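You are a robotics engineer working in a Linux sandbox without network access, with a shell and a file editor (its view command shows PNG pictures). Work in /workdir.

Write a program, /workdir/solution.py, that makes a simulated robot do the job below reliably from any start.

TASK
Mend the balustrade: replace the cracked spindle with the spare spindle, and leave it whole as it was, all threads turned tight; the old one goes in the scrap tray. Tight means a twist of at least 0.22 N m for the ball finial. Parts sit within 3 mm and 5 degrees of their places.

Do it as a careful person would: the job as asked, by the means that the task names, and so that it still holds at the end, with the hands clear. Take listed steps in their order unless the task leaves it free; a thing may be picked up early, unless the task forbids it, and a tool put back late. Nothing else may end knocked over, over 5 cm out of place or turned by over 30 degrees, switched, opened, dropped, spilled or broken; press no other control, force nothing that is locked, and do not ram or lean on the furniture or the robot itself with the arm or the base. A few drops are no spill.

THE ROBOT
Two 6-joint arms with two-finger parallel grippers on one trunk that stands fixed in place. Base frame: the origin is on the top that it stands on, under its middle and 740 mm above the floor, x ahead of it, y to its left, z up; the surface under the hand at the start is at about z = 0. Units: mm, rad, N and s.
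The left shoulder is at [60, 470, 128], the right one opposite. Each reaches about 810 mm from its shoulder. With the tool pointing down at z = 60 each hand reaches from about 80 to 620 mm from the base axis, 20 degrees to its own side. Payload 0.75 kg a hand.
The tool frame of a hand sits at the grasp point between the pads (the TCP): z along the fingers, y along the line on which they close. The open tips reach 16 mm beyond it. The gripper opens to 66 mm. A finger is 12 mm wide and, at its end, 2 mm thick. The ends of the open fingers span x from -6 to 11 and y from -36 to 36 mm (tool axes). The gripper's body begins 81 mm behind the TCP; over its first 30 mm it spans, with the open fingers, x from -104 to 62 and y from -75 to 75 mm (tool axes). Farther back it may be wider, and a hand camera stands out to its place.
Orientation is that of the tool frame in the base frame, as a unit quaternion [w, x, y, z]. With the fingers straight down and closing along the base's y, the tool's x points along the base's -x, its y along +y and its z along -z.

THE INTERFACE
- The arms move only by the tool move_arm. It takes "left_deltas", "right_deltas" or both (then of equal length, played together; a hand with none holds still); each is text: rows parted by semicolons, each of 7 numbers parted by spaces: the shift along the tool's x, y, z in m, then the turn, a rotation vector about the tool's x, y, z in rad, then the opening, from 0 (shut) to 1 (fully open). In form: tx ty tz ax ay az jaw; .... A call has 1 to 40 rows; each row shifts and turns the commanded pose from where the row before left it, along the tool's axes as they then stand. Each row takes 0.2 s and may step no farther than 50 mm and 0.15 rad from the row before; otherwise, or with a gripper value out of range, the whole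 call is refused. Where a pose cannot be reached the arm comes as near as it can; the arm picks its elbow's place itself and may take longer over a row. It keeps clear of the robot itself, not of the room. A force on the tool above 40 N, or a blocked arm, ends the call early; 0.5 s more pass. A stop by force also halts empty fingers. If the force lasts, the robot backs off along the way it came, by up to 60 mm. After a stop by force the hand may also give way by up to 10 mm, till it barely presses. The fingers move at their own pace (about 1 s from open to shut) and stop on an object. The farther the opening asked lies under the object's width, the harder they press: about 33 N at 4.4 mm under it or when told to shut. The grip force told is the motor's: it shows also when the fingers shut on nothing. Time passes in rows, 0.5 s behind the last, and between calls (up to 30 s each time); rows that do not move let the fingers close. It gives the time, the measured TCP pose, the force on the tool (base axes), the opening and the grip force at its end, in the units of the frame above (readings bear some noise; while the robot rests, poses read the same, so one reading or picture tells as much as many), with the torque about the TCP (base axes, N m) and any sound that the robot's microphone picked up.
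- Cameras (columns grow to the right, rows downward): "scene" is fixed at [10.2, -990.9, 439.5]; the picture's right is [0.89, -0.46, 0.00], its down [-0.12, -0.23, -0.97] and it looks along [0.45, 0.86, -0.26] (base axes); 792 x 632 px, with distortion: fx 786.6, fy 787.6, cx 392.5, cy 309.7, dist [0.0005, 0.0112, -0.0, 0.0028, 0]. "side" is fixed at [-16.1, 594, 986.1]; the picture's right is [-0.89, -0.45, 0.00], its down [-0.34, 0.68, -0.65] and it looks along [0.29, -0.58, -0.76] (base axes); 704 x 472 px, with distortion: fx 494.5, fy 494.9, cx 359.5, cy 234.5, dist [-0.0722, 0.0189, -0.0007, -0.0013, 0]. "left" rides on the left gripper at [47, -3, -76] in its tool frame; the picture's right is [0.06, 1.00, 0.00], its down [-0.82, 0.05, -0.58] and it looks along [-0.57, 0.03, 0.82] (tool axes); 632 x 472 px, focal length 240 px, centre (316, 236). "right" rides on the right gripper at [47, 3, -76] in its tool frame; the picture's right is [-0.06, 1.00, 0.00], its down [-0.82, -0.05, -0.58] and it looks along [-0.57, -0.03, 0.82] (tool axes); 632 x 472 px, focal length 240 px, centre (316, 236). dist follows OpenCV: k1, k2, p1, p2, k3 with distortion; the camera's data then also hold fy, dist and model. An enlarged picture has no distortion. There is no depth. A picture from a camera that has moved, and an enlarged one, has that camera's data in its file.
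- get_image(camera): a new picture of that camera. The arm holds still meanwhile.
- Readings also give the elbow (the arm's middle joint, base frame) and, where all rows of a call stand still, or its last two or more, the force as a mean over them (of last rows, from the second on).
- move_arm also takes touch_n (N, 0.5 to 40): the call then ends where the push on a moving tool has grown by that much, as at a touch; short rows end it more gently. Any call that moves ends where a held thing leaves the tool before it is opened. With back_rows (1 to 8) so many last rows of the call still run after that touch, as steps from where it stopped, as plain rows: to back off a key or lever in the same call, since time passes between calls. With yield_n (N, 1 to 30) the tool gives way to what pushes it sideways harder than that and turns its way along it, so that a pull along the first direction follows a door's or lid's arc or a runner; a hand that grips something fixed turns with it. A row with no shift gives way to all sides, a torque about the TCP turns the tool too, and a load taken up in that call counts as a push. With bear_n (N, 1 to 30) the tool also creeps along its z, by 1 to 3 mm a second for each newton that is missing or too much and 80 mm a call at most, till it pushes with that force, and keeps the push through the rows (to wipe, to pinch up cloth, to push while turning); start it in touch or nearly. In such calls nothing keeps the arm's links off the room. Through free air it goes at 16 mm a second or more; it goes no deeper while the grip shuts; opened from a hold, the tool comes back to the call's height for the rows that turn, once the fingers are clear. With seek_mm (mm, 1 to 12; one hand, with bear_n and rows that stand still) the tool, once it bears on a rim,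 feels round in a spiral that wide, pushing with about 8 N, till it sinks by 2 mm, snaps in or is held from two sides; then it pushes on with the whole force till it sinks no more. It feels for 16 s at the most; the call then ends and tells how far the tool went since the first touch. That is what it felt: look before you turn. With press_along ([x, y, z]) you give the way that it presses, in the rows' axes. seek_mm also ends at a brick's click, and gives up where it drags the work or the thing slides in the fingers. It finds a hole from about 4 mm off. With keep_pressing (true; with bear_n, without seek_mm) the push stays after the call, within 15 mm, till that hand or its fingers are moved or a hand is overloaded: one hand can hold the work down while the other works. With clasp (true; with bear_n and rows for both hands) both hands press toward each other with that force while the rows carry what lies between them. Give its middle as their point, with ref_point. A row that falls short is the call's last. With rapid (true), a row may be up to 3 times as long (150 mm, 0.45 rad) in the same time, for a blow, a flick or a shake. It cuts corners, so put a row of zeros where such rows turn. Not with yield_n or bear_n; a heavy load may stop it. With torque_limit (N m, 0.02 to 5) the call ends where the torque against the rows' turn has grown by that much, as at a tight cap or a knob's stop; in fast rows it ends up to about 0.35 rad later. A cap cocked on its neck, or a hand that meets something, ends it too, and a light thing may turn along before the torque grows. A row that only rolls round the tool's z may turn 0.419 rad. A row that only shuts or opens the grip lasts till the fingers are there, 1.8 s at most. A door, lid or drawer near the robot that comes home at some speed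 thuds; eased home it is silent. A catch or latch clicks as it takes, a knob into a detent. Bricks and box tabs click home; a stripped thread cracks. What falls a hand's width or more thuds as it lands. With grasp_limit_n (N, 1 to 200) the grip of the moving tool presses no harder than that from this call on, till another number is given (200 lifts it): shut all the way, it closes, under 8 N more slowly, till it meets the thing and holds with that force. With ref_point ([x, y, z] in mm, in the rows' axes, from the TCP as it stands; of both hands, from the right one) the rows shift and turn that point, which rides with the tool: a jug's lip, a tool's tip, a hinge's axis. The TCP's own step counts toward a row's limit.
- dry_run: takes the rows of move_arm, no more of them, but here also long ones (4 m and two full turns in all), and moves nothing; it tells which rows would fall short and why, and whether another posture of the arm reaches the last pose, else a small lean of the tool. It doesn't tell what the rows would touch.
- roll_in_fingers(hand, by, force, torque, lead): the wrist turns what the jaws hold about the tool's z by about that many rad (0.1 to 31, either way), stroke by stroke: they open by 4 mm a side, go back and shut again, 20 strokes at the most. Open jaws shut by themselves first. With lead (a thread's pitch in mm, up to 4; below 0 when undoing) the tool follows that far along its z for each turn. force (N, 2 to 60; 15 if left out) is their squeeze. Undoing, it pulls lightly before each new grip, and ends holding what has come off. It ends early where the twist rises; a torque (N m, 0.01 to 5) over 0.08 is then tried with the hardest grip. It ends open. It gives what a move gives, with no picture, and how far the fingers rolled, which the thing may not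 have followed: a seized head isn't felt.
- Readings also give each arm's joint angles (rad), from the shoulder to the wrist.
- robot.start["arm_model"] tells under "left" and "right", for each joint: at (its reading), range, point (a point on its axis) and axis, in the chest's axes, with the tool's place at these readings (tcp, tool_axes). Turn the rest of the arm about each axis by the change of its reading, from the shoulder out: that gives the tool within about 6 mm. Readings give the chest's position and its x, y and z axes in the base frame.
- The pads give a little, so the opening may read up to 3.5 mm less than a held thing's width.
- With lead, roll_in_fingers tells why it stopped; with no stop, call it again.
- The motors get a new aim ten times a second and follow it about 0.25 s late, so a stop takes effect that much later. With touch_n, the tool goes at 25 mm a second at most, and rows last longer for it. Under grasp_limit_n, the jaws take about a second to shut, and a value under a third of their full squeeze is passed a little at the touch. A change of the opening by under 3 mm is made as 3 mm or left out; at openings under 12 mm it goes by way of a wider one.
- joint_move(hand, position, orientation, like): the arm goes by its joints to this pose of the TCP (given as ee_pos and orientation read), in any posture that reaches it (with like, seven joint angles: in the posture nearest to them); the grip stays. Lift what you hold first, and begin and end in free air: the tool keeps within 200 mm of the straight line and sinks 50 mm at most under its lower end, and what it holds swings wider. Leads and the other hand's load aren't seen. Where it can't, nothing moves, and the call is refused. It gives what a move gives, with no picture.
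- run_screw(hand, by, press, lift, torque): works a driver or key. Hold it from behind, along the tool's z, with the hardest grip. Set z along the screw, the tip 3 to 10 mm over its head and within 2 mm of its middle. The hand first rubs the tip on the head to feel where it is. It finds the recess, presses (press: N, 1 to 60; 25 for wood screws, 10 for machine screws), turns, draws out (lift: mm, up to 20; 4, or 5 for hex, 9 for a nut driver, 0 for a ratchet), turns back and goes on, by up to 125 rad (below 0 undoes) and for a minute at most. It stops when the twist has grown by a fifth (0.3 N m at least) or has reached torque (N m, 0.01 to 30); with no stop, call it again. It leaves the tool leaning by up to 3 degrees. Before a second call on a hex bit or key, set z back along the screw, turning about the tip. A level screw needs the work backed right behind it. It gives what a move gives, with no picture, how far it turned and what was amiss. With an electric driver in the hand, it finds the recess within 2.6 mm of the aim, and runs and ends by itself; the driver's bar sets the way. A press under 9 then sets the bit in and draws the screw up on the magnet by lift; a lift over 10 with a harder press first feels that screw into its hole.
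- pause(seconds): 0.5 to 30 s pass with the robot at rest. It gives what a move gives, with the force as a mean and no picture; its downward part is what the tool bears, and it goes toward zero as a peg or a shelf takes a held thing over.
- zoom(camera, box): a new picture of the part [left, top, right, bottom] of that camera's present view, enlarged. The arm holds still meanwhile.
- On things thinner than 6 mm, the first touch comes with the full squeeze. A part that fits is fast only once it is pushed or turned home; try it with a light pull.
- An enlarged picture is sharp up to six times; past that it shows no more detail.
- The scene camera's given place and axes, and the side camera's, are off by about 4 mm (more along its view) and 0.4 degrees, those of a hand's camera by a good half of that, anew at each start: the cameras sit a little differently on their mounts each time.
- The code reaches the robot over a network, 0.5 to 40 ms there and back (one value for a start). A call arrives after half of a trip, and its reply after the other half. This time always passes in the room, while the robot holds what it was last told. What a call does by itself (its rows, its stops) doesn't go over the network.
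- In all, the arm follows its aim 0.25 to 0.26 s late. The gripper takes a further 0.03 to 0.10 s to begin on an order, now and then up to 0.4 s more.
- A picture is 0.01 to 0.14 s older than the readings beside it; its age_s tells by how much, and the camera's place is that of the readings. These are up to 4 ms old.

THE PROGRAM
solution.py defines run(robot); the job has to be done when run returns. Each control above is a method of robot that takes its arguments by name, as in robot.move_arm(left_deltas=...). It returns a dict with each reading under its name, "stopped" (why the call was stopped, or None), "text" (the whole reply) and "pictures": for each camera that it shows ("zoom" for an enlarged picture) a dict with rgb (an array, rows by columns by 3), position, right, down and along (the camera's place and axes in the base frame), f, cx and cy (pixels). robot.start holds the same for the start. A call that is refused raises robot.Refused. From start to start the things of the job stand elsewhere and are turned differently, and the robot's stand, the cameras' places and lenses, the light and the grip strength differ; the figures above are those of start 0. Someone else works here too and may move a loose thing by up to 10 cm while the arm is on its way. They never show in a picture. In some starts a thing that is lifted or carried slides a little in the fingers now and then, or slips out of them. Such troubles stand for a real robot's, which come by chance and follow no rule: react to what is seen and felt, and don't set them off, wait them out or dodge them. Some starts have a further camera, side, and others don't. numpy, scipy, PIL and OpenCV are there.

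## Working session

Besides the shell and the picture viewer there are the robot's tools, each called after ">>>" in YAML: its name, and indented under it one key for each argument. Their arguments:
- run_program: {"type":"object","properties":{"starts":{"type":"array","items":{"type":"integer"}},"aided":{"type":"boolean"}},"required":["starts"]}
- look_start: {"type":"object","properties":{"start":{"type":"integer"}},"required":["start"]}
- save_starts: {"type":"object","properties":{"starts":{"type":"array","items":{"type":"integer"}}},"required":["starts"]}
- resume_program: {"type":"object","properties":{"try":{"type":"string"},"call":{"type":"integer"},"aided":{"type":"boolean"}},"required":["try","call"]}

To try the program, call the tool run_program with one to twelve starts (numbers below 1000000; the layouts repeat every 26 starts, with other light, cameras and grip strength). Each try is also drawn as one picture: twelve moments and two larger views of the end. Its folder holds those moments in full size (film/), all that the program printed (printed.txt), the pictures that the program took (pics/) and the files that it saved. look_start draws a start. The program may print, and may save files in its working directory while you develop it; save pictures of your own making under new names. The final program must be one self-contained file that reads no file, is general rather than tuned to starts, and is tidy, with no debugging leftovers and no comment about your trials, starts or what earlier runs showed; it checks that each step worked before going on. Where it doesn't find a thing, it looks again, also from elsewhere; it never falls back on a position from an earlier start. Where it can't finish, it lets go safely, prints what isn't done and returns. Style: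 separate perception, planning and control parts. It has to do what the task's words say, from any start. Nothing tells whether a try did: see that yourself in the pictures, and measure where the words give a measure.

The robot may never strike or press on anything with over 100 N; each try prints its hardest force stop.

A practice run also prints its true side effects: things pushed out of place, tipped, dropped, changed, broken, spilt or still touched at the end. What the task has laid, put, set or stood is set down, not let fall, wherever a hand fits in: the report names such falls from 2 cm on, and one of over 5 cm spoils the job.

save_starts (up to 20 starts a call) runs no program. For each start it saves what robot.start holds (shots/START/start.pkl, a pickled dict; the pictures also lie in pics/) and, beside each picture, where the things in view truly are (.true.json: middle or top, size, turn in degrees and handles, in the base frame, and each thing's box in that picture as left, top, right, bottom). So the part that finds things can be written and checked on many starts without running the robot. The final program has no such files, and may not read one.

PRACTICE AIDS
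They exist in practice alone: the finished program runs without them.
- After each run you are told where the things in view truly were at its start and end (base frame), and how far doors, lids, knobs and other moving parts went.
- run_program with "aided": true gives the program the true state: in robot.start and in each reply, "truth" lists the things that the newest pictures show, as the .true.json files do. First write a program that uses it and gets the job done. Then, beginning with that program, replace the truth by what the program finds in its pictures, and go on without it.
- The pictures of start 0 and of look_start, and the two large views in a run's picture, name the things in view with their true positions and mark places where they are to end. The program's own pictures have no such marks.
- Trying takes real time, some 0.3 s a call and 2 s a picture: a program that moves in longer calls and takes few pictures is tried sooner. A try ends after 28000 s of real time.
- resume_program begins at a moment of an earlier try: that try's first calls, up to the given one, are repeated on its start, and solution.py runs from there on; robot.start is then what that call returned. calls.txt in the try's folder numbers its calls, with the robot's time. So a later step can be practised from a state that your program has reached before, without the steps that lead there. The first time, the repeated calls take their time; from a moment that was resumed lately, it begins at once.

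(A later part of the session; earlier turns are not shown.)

>>> run_program:
  starts: [9001,9002,9003,9004,9005,9006,9007,9008,9009,9010,9011,9012]

```text
start 9001: the program ran to its end; ended at 1254 s after 702 calls; force stops 0; side effects: none; picture: runs/041_start9001/film.png
truly, at the start (base frame, mm): spindle middle [235.0, -13.0, 71.0], turned -90.0 degrees; spindle middle [235.0, -71.0, 71.0], turned -90.0 degrees; spare spindle middle [252.0, -414.0, 75.0], turned -121.0 degrees; spindle middle [235.0, -187.0, 71.0], turned -90.0 degrees; top rail middle [235.0, -100.0, 130.0], turned -90.0 degrees; ball finial middle [235.0, 45.0, 159.0], turned -90.0 degrees; ball finial middle [235.0, -245.0, 159.0], turned -90.0 degrees; cracked spindle middle [235.0, -129.0, 71.0], turned -90.0 degrees; gallery scrap top [235.0, 245.0, 4.0], turned -90.0 degrees; drilled block middle [252.0, -414.0, 13.0], turned -121.0 degrees; leaflet middle [526.0, -368.0, 133.0], turned -71.0 degrees; scrap tray middle [235.0, 245.0, 18.0], turned -90.0 degrees
truly, at the end (base frame, mm): spindle middle [235.0, -13.0, 71.0], turned -90.0 degrees; spindle middle [235.0, -71.0, 71.0], turned -90.0 degrees; spare spindle middle [235.0, -129.0, 71.0], turned -46.0 degrees; spindle middle [235.0, -187.0, 71.0], turned -90.0 degrees; top rail middle [235.0, -100.0, 130.0], turned -90.0 degrees; ball finial middle [235.0, 45.0, 160.0], turned 97.0 degrees; ball finial middle [235.0, -245.0, 160.0], turned 118.0 degrees; cracked spindle middle [235.0, 251.0, 14.0], turned -3.0 degrees; drilled block middle [252.0, -414.0, 13.0], turned -121.0 degrees; scrap tray middle [235.0, 245.0, 18.0], turned -90.0 degrees; leaflet middle [526.0, -368.0, 133.0], turned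 -71.0 degrees

start 9002: the program ran to its end; ended at 1252 s after 683 calls; force stops 0; side effects: none; picture: runs/041_start9002/film.png
truly, at the start (base frame, mm): spindle middle [235.0, 37.0, 71.0], turned -90.0 degrees; spindle middle [235.0, -21.0, 71.0], turned -90.0 degrees; spare spindle middle [319.0, -319.0, 75.0], turned -86.0 degrees; spindle middle [235.0, -137.0, 71.0], turned -90.0 degrees; top rail middle [235.0, -50.0, 130.0], turned -90.0 degrees; ball finial middle [235.0, 95.0, 159.0], turned -90.0 degrees; ball finial middle [235.0, -195.0, 159.0], turned -90.0 degrees; cracked spindle middle [235.0, -79.0, 71.0], turned -90.0 degrees; gallery scrap top [235.0, 295.0, 4.0], turned -90.0 degrees; drilled block middle [319.0, -319.0, 13.0], turned -86.0 degrees; scrap tray middle [235.0, 295.0, 18.0], turned -90.0 degrees; leaflet middle [551.0, -441.0, 133.0], turned -75.0 degrees
truly, at the end (base frame, mm): spindle middle [235.0, 37.0, 71.0], turned -90.0 degrees; spindle middle [235.0, -21.0, 71.0], turned -90.0 degrees; spare spindle middle [235.0, -79.0, 71.0], turned -27.0 degrees; spindle middle [235.0, -137.0, 71.0], turned -90.0 degrees; top rail middle [234.0, -49.0, 130.0], turned -90.0 degrees; ball finial middle [235.0, 95.0, 159.0], turned 104.0 degrees; ball finial middle [235.0, -195.0, 159.0], turned 118.0 degrees; cracked spindle middle [234.0, 276.0, 14.0], turned -3.0 degrees; gallery scrap top [235.0, 295.0, 4.0], turned -90.0 degrees; scrap tray middle [235.0, 295.0, 18.0], turned -90.0 degrees; drilled block middle [319.0, -319.0, 13.0], turned -86.0 degrees; leaflet middle [551.0, -441.0, 133.0], turned -75.0 degrees

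start 9003: the program ran to its end; ended at 1281 s after 728 calls; force stops 0; side effects: none; picture: runs/041_start9003/film.png
truly, at the start (base frame, mm): spindle middle [285.0, -13.0, 71.0], turned -90.0 degrees; spindle middle [285.0, -71.0, 71.0], turned -90.0 degrees; spare spindle middle [285.0, -386.0, 75.0], turned -116.0 degrees; spindle middle [285.0, -187.0, 71.0], turned -90.0 degrees; top rail middle [285.0, -100.0, 130.0], turned -90.0 degrees; ball finial middle [285.0, 45.0, 159.0], turned -90.0 degrees; ball finial middle [285.0, -245.0, 159.0], turned -90.0 degrees; cracked spindle middle [285.0, -129.0, 71.0], turned -90.0 degrees; gallery scrap top [285.0, 245.0, 4.0], turned -90.0 degrees; drilled block middle [285.0, -386.0, 13.0], turned -116.0 degrees; scrap tray middle [285.0, 245.0, 18.0], turned -90.0 degrees; leaflet middle [531.0, -394.0, 133.0], turned -83.0 degrees
truly, at the end (base frame, mm): spindle middle [285.0, -13.0, 71.0], turned -90.0 degrees; spindle middle [285.0, -71.0, 71.0], turned -90.0 degrees; spare spindle middle [285.0, -129.0, 71.0], turned -47.0 degrees; spindle middle [285.0, -187.0, 71.0], turned -90.0 degrees; top rail middle [286.0, -100.0, 130.0], turned -90.0 degrees; ball finial middle [285.0, 45.0, 160.0], turned 94.0 degrees; ball finial middle [285.0, -245.0, 160.0], turned -178.0 degrees; cracked spindle middle [284.0, 252.0, 14.0], turned -2.0 degrees; gallery scrap top [285.0, 245.0, 4.0], turned -90.0 degrees; drilled block middle [285.0, -386.0, 13.0], turned -116.0 degrees; scrap tray middle [285.0, 245.0, 18.0], turned -90.0 degrees; leaflet middle [531.0, -394.0, 133.0], turned -83.0 degrees

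start 9004: the program ran to its end; ended at 1243 s after 705 calls; force stops 0; side effects: none; picture: runs/041_start9004/film.png
truly, at the start (base frame, mm): spindle middle [235.0, -13.0, 71.0], turned -90.0 degrees; spindle middle [235.0, -71.0, 71.0], turned -90.0 degrees; spare spindle middle [309.0, -367.0, 75.0], turned -96.0 degrees; spindle middle [235.0, -187.0, 71.0], turned -90.0 degrees; top rail middle [235.0, -100.0, 130.0], turned -90.0 degrees; ball finial middle [235.0, 45.0, 159.0], turned -90.0 degrees; ball finial middle [235.0, -245.0, 159.0], turned -90.0 degrees; cracked spindle middle [235.0, -129.0, 71.0], turned -90.0 degrees; gallery scrap top [235.0, 245.0, 4.0], turned -90.0 degrees; drilled block middle [309.0, -367.0, 13.0], turned -96.0 degrees; leaflet middle [481.0, -431.0, 133.0], turned -90.0 degrees; scrap tray middle [235.0, 245.0, 18.0], turned -90.0 degrees
truly, at the end (base frame, mm): spindle middle [235.0, -13.0, 71.0], turned -90.0 degrees; spindle middle [235.0, -71.0, 71.0], turned -90.0 degrees; spare spindle middle [235.0, -129.0, 71.0], turned -29.0 degrees; spindle middle [235.0, -187.0, 71.0], turned -90.0 degrees; top rail middle [235.0, -101.0, 130.0], turned -90.0 degrees; ball finial middle [235.0, 45.0, 159.0], turned 95.0 degrees; ball finial middle [235.0, -245.0, 160.0], turned 126.0 degrees; cracked spindle middle [235.0, 251.0, 14.0], turned -3.0 degrees; gallery scrap top [235.0, 245.0, 4.0], turned -90.0 degrees; drilled block middle [309.0, -367.0, 13.0], turned -96.0 degrees; leaflet middle [481.0, -431.0, 133.0], turned -90.0 degrees; scrap tray middle [235.0, 245.0, 18.0], turned -90.0 degrees

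start 9005: the program ran to its end; ended at 1227 s after 678 calls; force stops 0; side effects: none; picture: runs/041_start9005/film.png
truly, at the start (base frame, mm): spindle middle [285.0, 37.0, 71.0], turned -90.0 degrees; spindle middle [285.0, -21.0, 71.0], turned -90.0 degrees; spare spindle middle [339.0, -344.0, 75.0], turned -87.0 degrees; spindle middle [285.0, -137.0, 71.0], turned -90.0 degrees; top rail middle [285.0, -50.0, 130.0], turned -90.0 degrees; ball finial middle [285.0, 95.0, 159.0], turned -90.0 degrees; ball finial middle [285.0, -195.0, 159.0], turned -90.0 degrees; cracked spindle middle [285.0, -79.0, 71.0], turned -90.0 degrees; gallery scrap top [285.0, 295.0, 4.0], turned -90.0 degrees; scrap tray middle [285.0, 295.0, 18.0], turned -90.0 degrees; drilled block middle [339.0, -344.0, 13.0], turned -87.0 degrees
truly, at the end (base frame, mm): spindle middle [285.0, 37.0, 71.0], turned -90.0 degrees; spindle middle [285.0, -21.0, 71.0], turned -90.0 degrees; spare spindle middle [285.0, -79.0, 71.0], turned -19.0 degrees; spindle middle [285.0, -137.0, 71.0], turned -90.0 degrees; top rail middle [285.0, -51.0, 130.0], turned -90.0 degrees; ball finial middle [285.0, 95.0, 159.0], turned 95.0 degrees; ball finial middle [285.0, -195.0, 159.0], turned 71.0 degrees; cracked spindle middle [284.0, 299.0, 14.0], turned -3.0 degrees; gallery scrap top [285.0, 295.0, 4.0], turned -90.0 degrees; drilled block middle [339.0, -344.0, 13.0], turned -87.0 degrees; scrap tray middle [285.0, 295.0, 18.0], turned -90.0 degrees

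start 9006: the program ran to its end; ended at 1253 s after 724 calls; force stops 0; side effects: none; picture: runs/041_start9006/film.png
truly, at the start (base frame, mm): spindle middle [285.0, 37.0, 71.0], turned -90.0 degrees; spindle middle [285.0, -21.0, 71.0], turned -90.0 degrees; spare spindle middle [231.0, -372.0, 75.0], turned -64.0 degrees; spindle middle [285.0, -137.0, 71.0], turned -90.0 degrees; top rail middle [285.0, -50.0, 130.0], turned -90.0 degrees; ball finial middle [285.0, 95.0, 159.0], turned -90.0 degrees; ball finial middle [285.0, -195.0, 159.0], turned -90.0 degrees; cracked spindle middle [285.0, -79.0, 71.0], turned -90.0 degrees; gallery scrap top [285.0, 295.0, 4.0], turned -90.0 degrees; drilled block middle [231.0, -372.0, 13.0], turned -64.0 degrees; scrap tray middle [285.0, 295.0, 18.0], turned -90.0 degrees
truly, at the end (base frame, mm): spindle middle [285.0, 37.0, 71.0], turned -90.0 degrees; spindle middle [285.0, -21.0, 71.0], turned -90.0 degrees; spare spindle middle [285.0, -79.0, 71.0], turned -15.0 degrees; spindle middle [285.0, -137.0, 71.0], turned -90.0 degrees; top rail middle [285.0, -51.0, 130.0], turned -90.0 degrees; ball finial middle [285.0, 95.0, 159.0], turned 91.0 degrees; ball finial middle [285.0, -195.0, 159.0], turned 135.0 degrees; cracked spindle middle [283.0, 300.0, 14.0], turned -3.0 degrees; gallery scrap top [285.0, 295.0, 4.0], turned -90.0 degrees; drilled block middle [231.0, -372.0, 13.0], turned -64.0 degrees; scrap tray middle [285.0, 295.0, 18.0], turned -90.0 degrees; leaflet middle [594.0, -440.0, 133.0], turned -99.0 degrees

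start 9007: the program ran to its end; ended at 1229 s after 680 calls; force stops 0; side effects: none; picture: runs/041_start9007/film.png
truly, at the start (base frame, mm): spindle middle [285.0, 37.0, 71.0], turned -90.0 degrees; spindle middle [285.0, -21.0, 71.0], turned -90.0 degrees; spare spindle middle [148.0, -244.0, 75.0], turned -64.0 degrees; spindle middle [285.0, -137.0, 71.0], turned -90.0 degrees; top rail middle [285.0, -50.0, 130.0], turned -90.0 degrees; ball finial middle [285.0, 95.0, 159.0], turned -90.0 degrees; ball finial middle [285.0, -195.0, 159.0], turned -90.0 degrees; cracked spindle middle [285.0, -79.0, 71.0], turned -90.0 degrees; gallery scrap top [285.0, 295.0, 4.0], turned -90.0 degrees; drilled block middle [148.0, -244.0, 13.0], turned -64.0 degrees; scrap tray middle [285.0, 295.0, 18.0], turned -90.0 degrees; leaflet middle [593.0, -407.0, 133.0], turned -79.0 degrees
truly, at the end (base frame, mm): spindle middle [285.0, 37.0, 71.0], turned -90.0 degrees; spindle middle [285.0, -21.0, 71.0], turned -90.0 degrees; spare spindle middle [285.0, -79.0, 71.0], turned -43.0 degrees; spindle middle [285.0, -137.0, 71.0], turned -90.0 degrees; top rail middle [285.0, -50.0, 130.0], turned -90.0 degrees; ball finial middle [285.0, 95.0, 159.0], turned 95.0 degrees; ball finial middle [285.0, -195.0, 160.0], turned 141.0 degrees; cracked spindle middle [284.0, 299.0, 14.0], turned -3.0 degrees; gallery scrap top [285.0, 295.0, 4.0], turned -90.0 degrees; scrap tray middle [285.0, 295.0, 18.0], turned -90.0 degrees; drilled block middle [148.0, -245.0, 13.0], turned -64.0 degrees; leaflet middle [593.0, -407.0, 133.0], turned -79.0 degrees

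start 9008: the program ran to its end; ended at 1231 s after 679 calls; force stops 0; side effects: none; picture: runs/041_start9008/film.png
truly, at the start (base frame, mm): spindle middle [285.0, 37.0, 71.0], turned -90.0 degrees; spindle middle [285.0, -21.0, 71.0], turned -90.0 degrees; spare spindle middle [278.0, -359.0, 75.0], turned -57.0 degrees; spindle middle [285.0, -137.0, 71.0], turned -90.0 degrees; top rail middle [285.0, -50.0, 130.0], turned -90.0 degrees; ball finial middle [285.0, 95.0, 159.0], turned -90.0 degrees; ball finial middle [285.0, -195.0, 159.0], turned -90.0 degrees; cracked spindle middle [285.0, -79.0, 71.0], turned -90.0 degrees; gallery scrap top [285.0, 295.0, 4.0], turned -90.0 degrees; drilled block middle [278.0, -359.0, 13.0], turned -57.0 degrees; scrap tray middle [285.0, 295.0, 18.0], turned -90.0 degrees
truly, at the end (base frame, mm): spindle middle [285.0, 37.0, 71.0], turned -90.0 degrees; spindle middle [285.0, -21.0, 71.0], turned -90.0 degrees; spare spindle middle [285.0, -79.0, 71.0], turned 6.0 degrees; spindle middle [285.0, -137.0, 71.0], turned -90.0 degrees; top rail middle [285.0, -49.0, 130.0], turned -90.0 degrees; ball finial middle [285.0, 95.0, 159.0], turned 93.0 degrees; ball finial middle [285.0, -195.0, 160.0], turned 137.0 degrees; cracked spindle middle [284.0, 299.0, 14.0], turned -3.0 degrees; gallery scrap top [285.0, 294.0, 4.0], turned -90.0 degrees; drilled block middle [278.0, -359.0, 13.0], turned -57.0 degrees; scrap tray middle [285.0, 294.0, 18.0], turned -90.0 degrees

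start 9009: the program ran to its end; ended at 1241 s after 682 calls; force stops 0; side effects: none; picture: runs/041_start9009/film.png
truly, at the start (base frame, mm): spindle middle [135.0, -13.0, 71.0], turned -90.0 degrees; spindle middle [135.0, -71.0, 71.0], turned -90.0 degrees; spare spindle middle [9.0, -256.0, 75.0], turned -102.0 degrees; spindle middle [135.0, -187.0, 71.0], turned -90.0 degrees; top rail middle [135.0, -100.0, 130.0], turned -90.0 degrees; ball finial middle [135.0, 45.0, 159.0], turned -90.0 degrees; ball finial middle [135.0, -245.0, 159.0], turned -90.0 degrees; cracked spindle middle [135.0, -129.0, 71.0], turned -90.0 degrees; gallery scrap top [135.0, 245.0, 4.0], turned -90.0 degrees; leaflet middle [392.0, -386.0, 133.0], turned -106.0 degrees; scrap tray middle [135.0, 245.0, 18.0], turned -90.0 degrees; drilled block middle [9.0, -256.0, 13.0], turned -102.0 degrees
truly, at the end (base frame, mm): spindle middle [135.0, -13.0, 71.0], turned -90.0 degrees; spindle middle [135.0, -71.0, 71.0], turned -90.0 degrees; spare spindle middle [135.0, -129.0, 71.0], turned -115.0 degrees; spindle middle [135.0, -187.0, 71.0], turned -90.0 degrees; top rail middle [134.0, -100.0, 130.0], turned -90.0 degrees; ball finial middle [135.0, 45.0, 159.0], turned 90.0 degrees; ball finial middle [135.0, -245.0, 159.0], turned 125.0 degrees; cracked spindle middle [136.0, 260.0, 14.0], turned 177.0 degrees; gallery scrap top [135.0, 245.0, 4.0], turned -90.0 degrees; leaflet middle [392.0, -386.0, 133.0], turned -106.0 degrees; scrap tray middle [135.0, 245.0, 18.0], turned -90.0 degrees; drilled block middle [9.0, -256.0, 13.0], turned -102.0 degrees

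start 9010: the program ran to its end; ended at 1221 s after 678 calls; force stops 0; side effects: none; picture: runs/041_start9010/film.png
truly, at the start (base frame, mm): spindle middle [285.0, 37.0, 71.0], turned -90.0 degrees; spindle middle [285.0, -21.0, 71.0], turned -90.0 degrees; spare spindle middle [218.0, -281.0, 75.0], turned -104.0 degrees; spindle middle [285.0, -137.0, 71.0], turned -90.0 degrees; top rail middle [285.0, -50.0, 130.0], turned -90.0 degrees; ball finial middle [285.0, 95.0, 159.0], turned -90.0 degrees; ball finial middle [285.0, -195.0, 159.0], turned -90.0 degrees; cracked spindle middle [285.0, -79.0, 71.0], turned -90.0 degrees; gallery scrap top [285.0, 295.0, 4.0], turned -90.0 degrees; drilled block middle [218.0, -281.0, 13.0], turned -104.0 degrees; scrap tray middle [285.0, 295.0, 18.0], turned -90.0 degrees
truly, at the end (base frame, mm): spindle middle [285.0, 37.0, 71.0], turned -90.0 degrees; spindle middle [285.0, -21.0, 71.0], turned -90.0 degrees; spare spindle middle [285.0, -79.0, 71.0], turned -64.0 degrees; spindle middle [285.0, -137.0, 71.0], turned -90.0 degrees; top rail middle [285.0, -51.0, 130.0], turned -90.0 degrees; ball finial middle [285.0, 95.0, 159.0], turned 129.0 degrees; ball finial middle [285.0, -195.0, 159.0], turned 130.0 degrees; cracked spindle middle [285.0, 299.0, 14.0], turned -3.0 degrees; gallery scrap top [285.0, 294.0, 4.0], turned -90.0 degrees; drilled block middle [218.0, -281.0, 13.0], turned -104.0 degrees; scrap tray middle [285.0, 294.0, 18.0], turned -90.0 degrees

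start 9011: the program ran to its end; ended at 1221 s after 674 calls; force stops 0; side effects: none; picture: runs/041_start9011/film.png
truly, at the start (base frame, mm): spindle middle [235.0, -13.0, 71.0], turned -90.0 degrees; spindle middle [235.0, -71.0, 71.0], turned -90.0 degrees; spare spindle middle [308.0, -361.0, 75.0], turned -80.0 degrees; spindle middle [235.0, -187.0, 71.0], turned -90.0 degrees; top rail middle [235.0, -100.0, 130.0], turned -90.0 degrees; ball finial middle [235.0, 45.0, 159.0], turned -90.0 degrees; ball finial middle [235.0, -245.0, 159.0], turned -90.0 degrees; cracked spindle middle [235.0, -129.0, 71.0], turned -90.0 degrees; gallery scrap top [235.0, 245.0, 4.0], turned -90.0 degrees; drilled block middle [308.0, -361.0, 13.0], turned -80.0 degrees; scrap tray middle [235.0, 245.0, 18.0], turned -90.0 degrees; leaflet middle [588.0, -470.0, 133.0], turned -82.0 degrees
truly, at the end (base frame, mm): spindle middle [235.0, -13.0, 71.0], turned -90.0 degrees; spindle middle [235.0, -71.0, 71.0], turned -90.0 degrees; spare spindle middle [235.0, -129.0, 71.0], turned -14.0 degrees; spindle middle [235.0, -187.0, 71.0], turned -90.0 degrees; top rail middle [235.0, -100.0, 130.0], turned -90.0 degrees; ball finial middle [235.0, 45.0, 159.0], turned -8.0 degrees; ball finial middle [235.0, -245.0, 160.0], turned 83.0 degrees; cracked spindle middle [235.0, 250.0, 14.0], turned -3.0 degrees; gallery scrap top [235.0, 244.0, 4.0], turned -90.0 degrees; drilled block middle [308.0, -362.0, 13.0], turned -80.0 degrees; scrap tray middle [235.0, 244.0, 18.0], turned -90.0 degrees; leaflet middle [588.0, -470.0, 133.0], turned -82.0 degrees

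start 9012: the program ran to its end; ended at 1298 s after 702 calls; force stops 0; side effects: none; picture: runs/041_start9012/film.png
truly, at the start (base frame, mm): spindle middle [135.0, -13.0, 71.0], turned -90.0 degrees; spindle middle [135.0, -71.0, 71.0], turned -90.0 degrees; spare spindle middle [-4.0, -308.0, 75.0], turned -98.0 degrees; spindle middle [135.0, -187.0, 71.0], turned -90.0 degrees; top rail middle [135.0, -100.0, 130.0], turned -90.0 degrees; ball finial middle [135.0, 45.0, 159.0], turned -90.0 degrees; ball finial middle [135.0, -245.0, 159.0], turned -90.0 degrees; cracked spindle middle [135.0, -129.0, 71.0], turned -90.0 degrees; gallery scrap top [135.0, 245.0, 4.0], turned -90.0 degrees; leaflet middle [405.0, -336.0, 133.0], turned -89.0 degrees; scrap tray middle [135.0, 245.0, 18.0], turned -90.0 degrees
truly, at the end (base frame, mm): spindle middle [135.0, -13.0, 71.0], turned -90.0 degrees; spindle middle [135.0, -71.0, 71.0], turned -90.0 degrees; spare spindle middle [135.0, -129.0, 71.0], turned -122.0 degrees; spindle middle [135.0, -187.0, 71.0], turned -90.0 degrees; top rail middle [135.0, -100.0, 130.0], turned -90.0 degrees; ball finial middle [135.0, 45.0, 159.0], turned 90.0 degrees; ball finial middle [135.0, -245.0, 160.0], turned 121.0 degrees; cracked spindle middle [136.0, 265.0, 14.0], turned 177.0 degrees; gallery scrap top [135.0, 245.0, 4.0], turned -90.0 degrees; leaflet middle [405.0, -336.0, 133.0], turned -89.0 degrees; scrap tray middle [135.0, 245.0, 18.0], turned -90.0 degrees; drilled block middle [-5.0, -308.0, 13.0], turned -98.0 degrees
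```

```bash
cd /workdir && cmp solution.py bak/final_v5.py && ls runs/041_start9003 && wc runs/041_start9003/calls.txt runs/041_start9003/printed.txt && tail -32 runs/041_start9003/calls.txt | cut -c1-260
```

```text
calls.txt
film
film.png
pics
printed.txt
solution.py
  728  2912 15331 runs/041_start9003/calls.txt
    0     0     0 runs/041_start9003/printed.txt
  728  2912 15331 total
697 1245.8 s move_arm
698 1248.5 s move_arm
699 1252.3 s move_arm
700 1253.0 s move_arm
701 1253.0 s get_image
702 1254.4 s move_arm
703 1255.1 s move_arm
704 1255.8 s move_arm
705 1256.6 s move_arm
706 1257.3 s move_arm
707 1261.0 s move_arm
708 1261.8 s move_arm
709 1262.6 s move_arm
710 1264.1 s move_arm
711 1264.8 s move_arm
712 1265.5 s move_arm
713 1266.2 s move_arm
714 1266.9 s move_arm
715 1267.6 s move_arm
716 1268.3 s move_arm
717 1269.1 s move_arm
718 1269.8 s move_arm
719 1270.5 s move_arm
720 1271.2 s move_arm
721 1271.9 s move_arm
722 1272.6 s move_arm
723 1273.3 s move_arm
724 1274.0 s move_arm
725 1274.8 s move_arm
726 1276.1 s move_arm
727 1277.4 s move_arm
728 1281.3 s move_arm
```

View /workdir/runs/041_start9003/film.png

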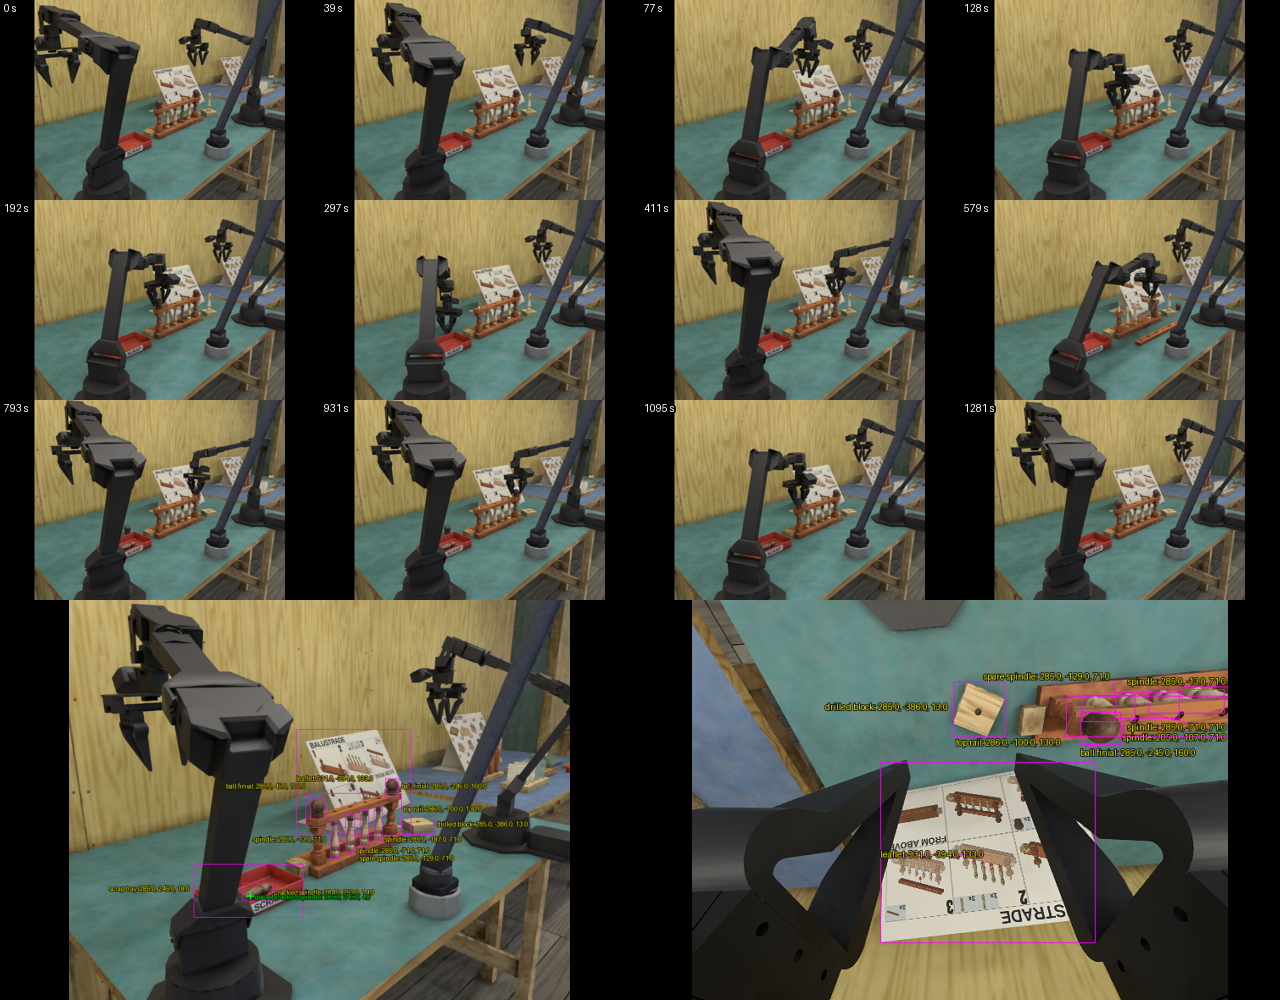

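```bash
cd /workdir && python3 - <<'E'
import glob,re
for d in sorted(glob.glob('runs/041_start*')):
    L=[l.split() for l in open(d+'/calls.txt')]
    t=[float(l[1]) for l in L]; k=[l[3] for l in L]
    runs=[];n=0
    for i in range(1,len(L)):
        if k[i]=='move_arm' and 0.55<t[i]-t[i-1]<0.85: n+=1
        else:
            if n>=5 and t[i]>0.65*t[-1]: runs.append((round(t[i]),n))
            n=0
    print(d[-4:], 'printed bytes', len(open(d+'/printed.txt').read()), 'runs of short twists (time, count):', runs)
E
cmp solution.py runs/041_start9012/solution.py && echo "solution.py is the tried file"; grep -n -i -E "start [0-9]|trial|debug|truth|open\(" solution.py
```

```text
9001 printed bytes 0 runs of short twists (time, count): [(992, 16), (1019, 5), (1039, 7), (1248, 7)]
9002 printed bytes 0 runs of short twists (time, count): [(1038, 6), (1247, 6)]
9003 printed bytes 0 runs of short twists (time, count): [(1044, 5), (1064, 6), (1276, 15)]
9004 printed bytes 0 runs of short twists (time, count): [(979, 9), (1025, 5), (1236, 8)]
9005 printed bytes 0 runs of short twists (time, count): [(1010, 5), (1220, 6)]
9006 printed bytes 0 runs of short twists (time, count): [(1248, 5)]
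9007 printed bytes 0 runs of short twists (time, count): [(970, 5), (1017, 6), (1222, 5)]
9008 printed bytes 0 runs of short twists (time, count): [(1006, 6), (1225, 19)]
9009 printed bytes 0 runs of short twists (time, count): [(978, 5), (1032, 6)]
9010 printed bytes 0 runs of short twists (time, count): [(1001, 6), (1216, 13)]
9011 printed bytes 0 runs of short twists (time, count): [(1004, 5)]
9012 printed bytes 0 runs of short twists (time, count): [(1080, 6)]
solution.py is the tried file
```

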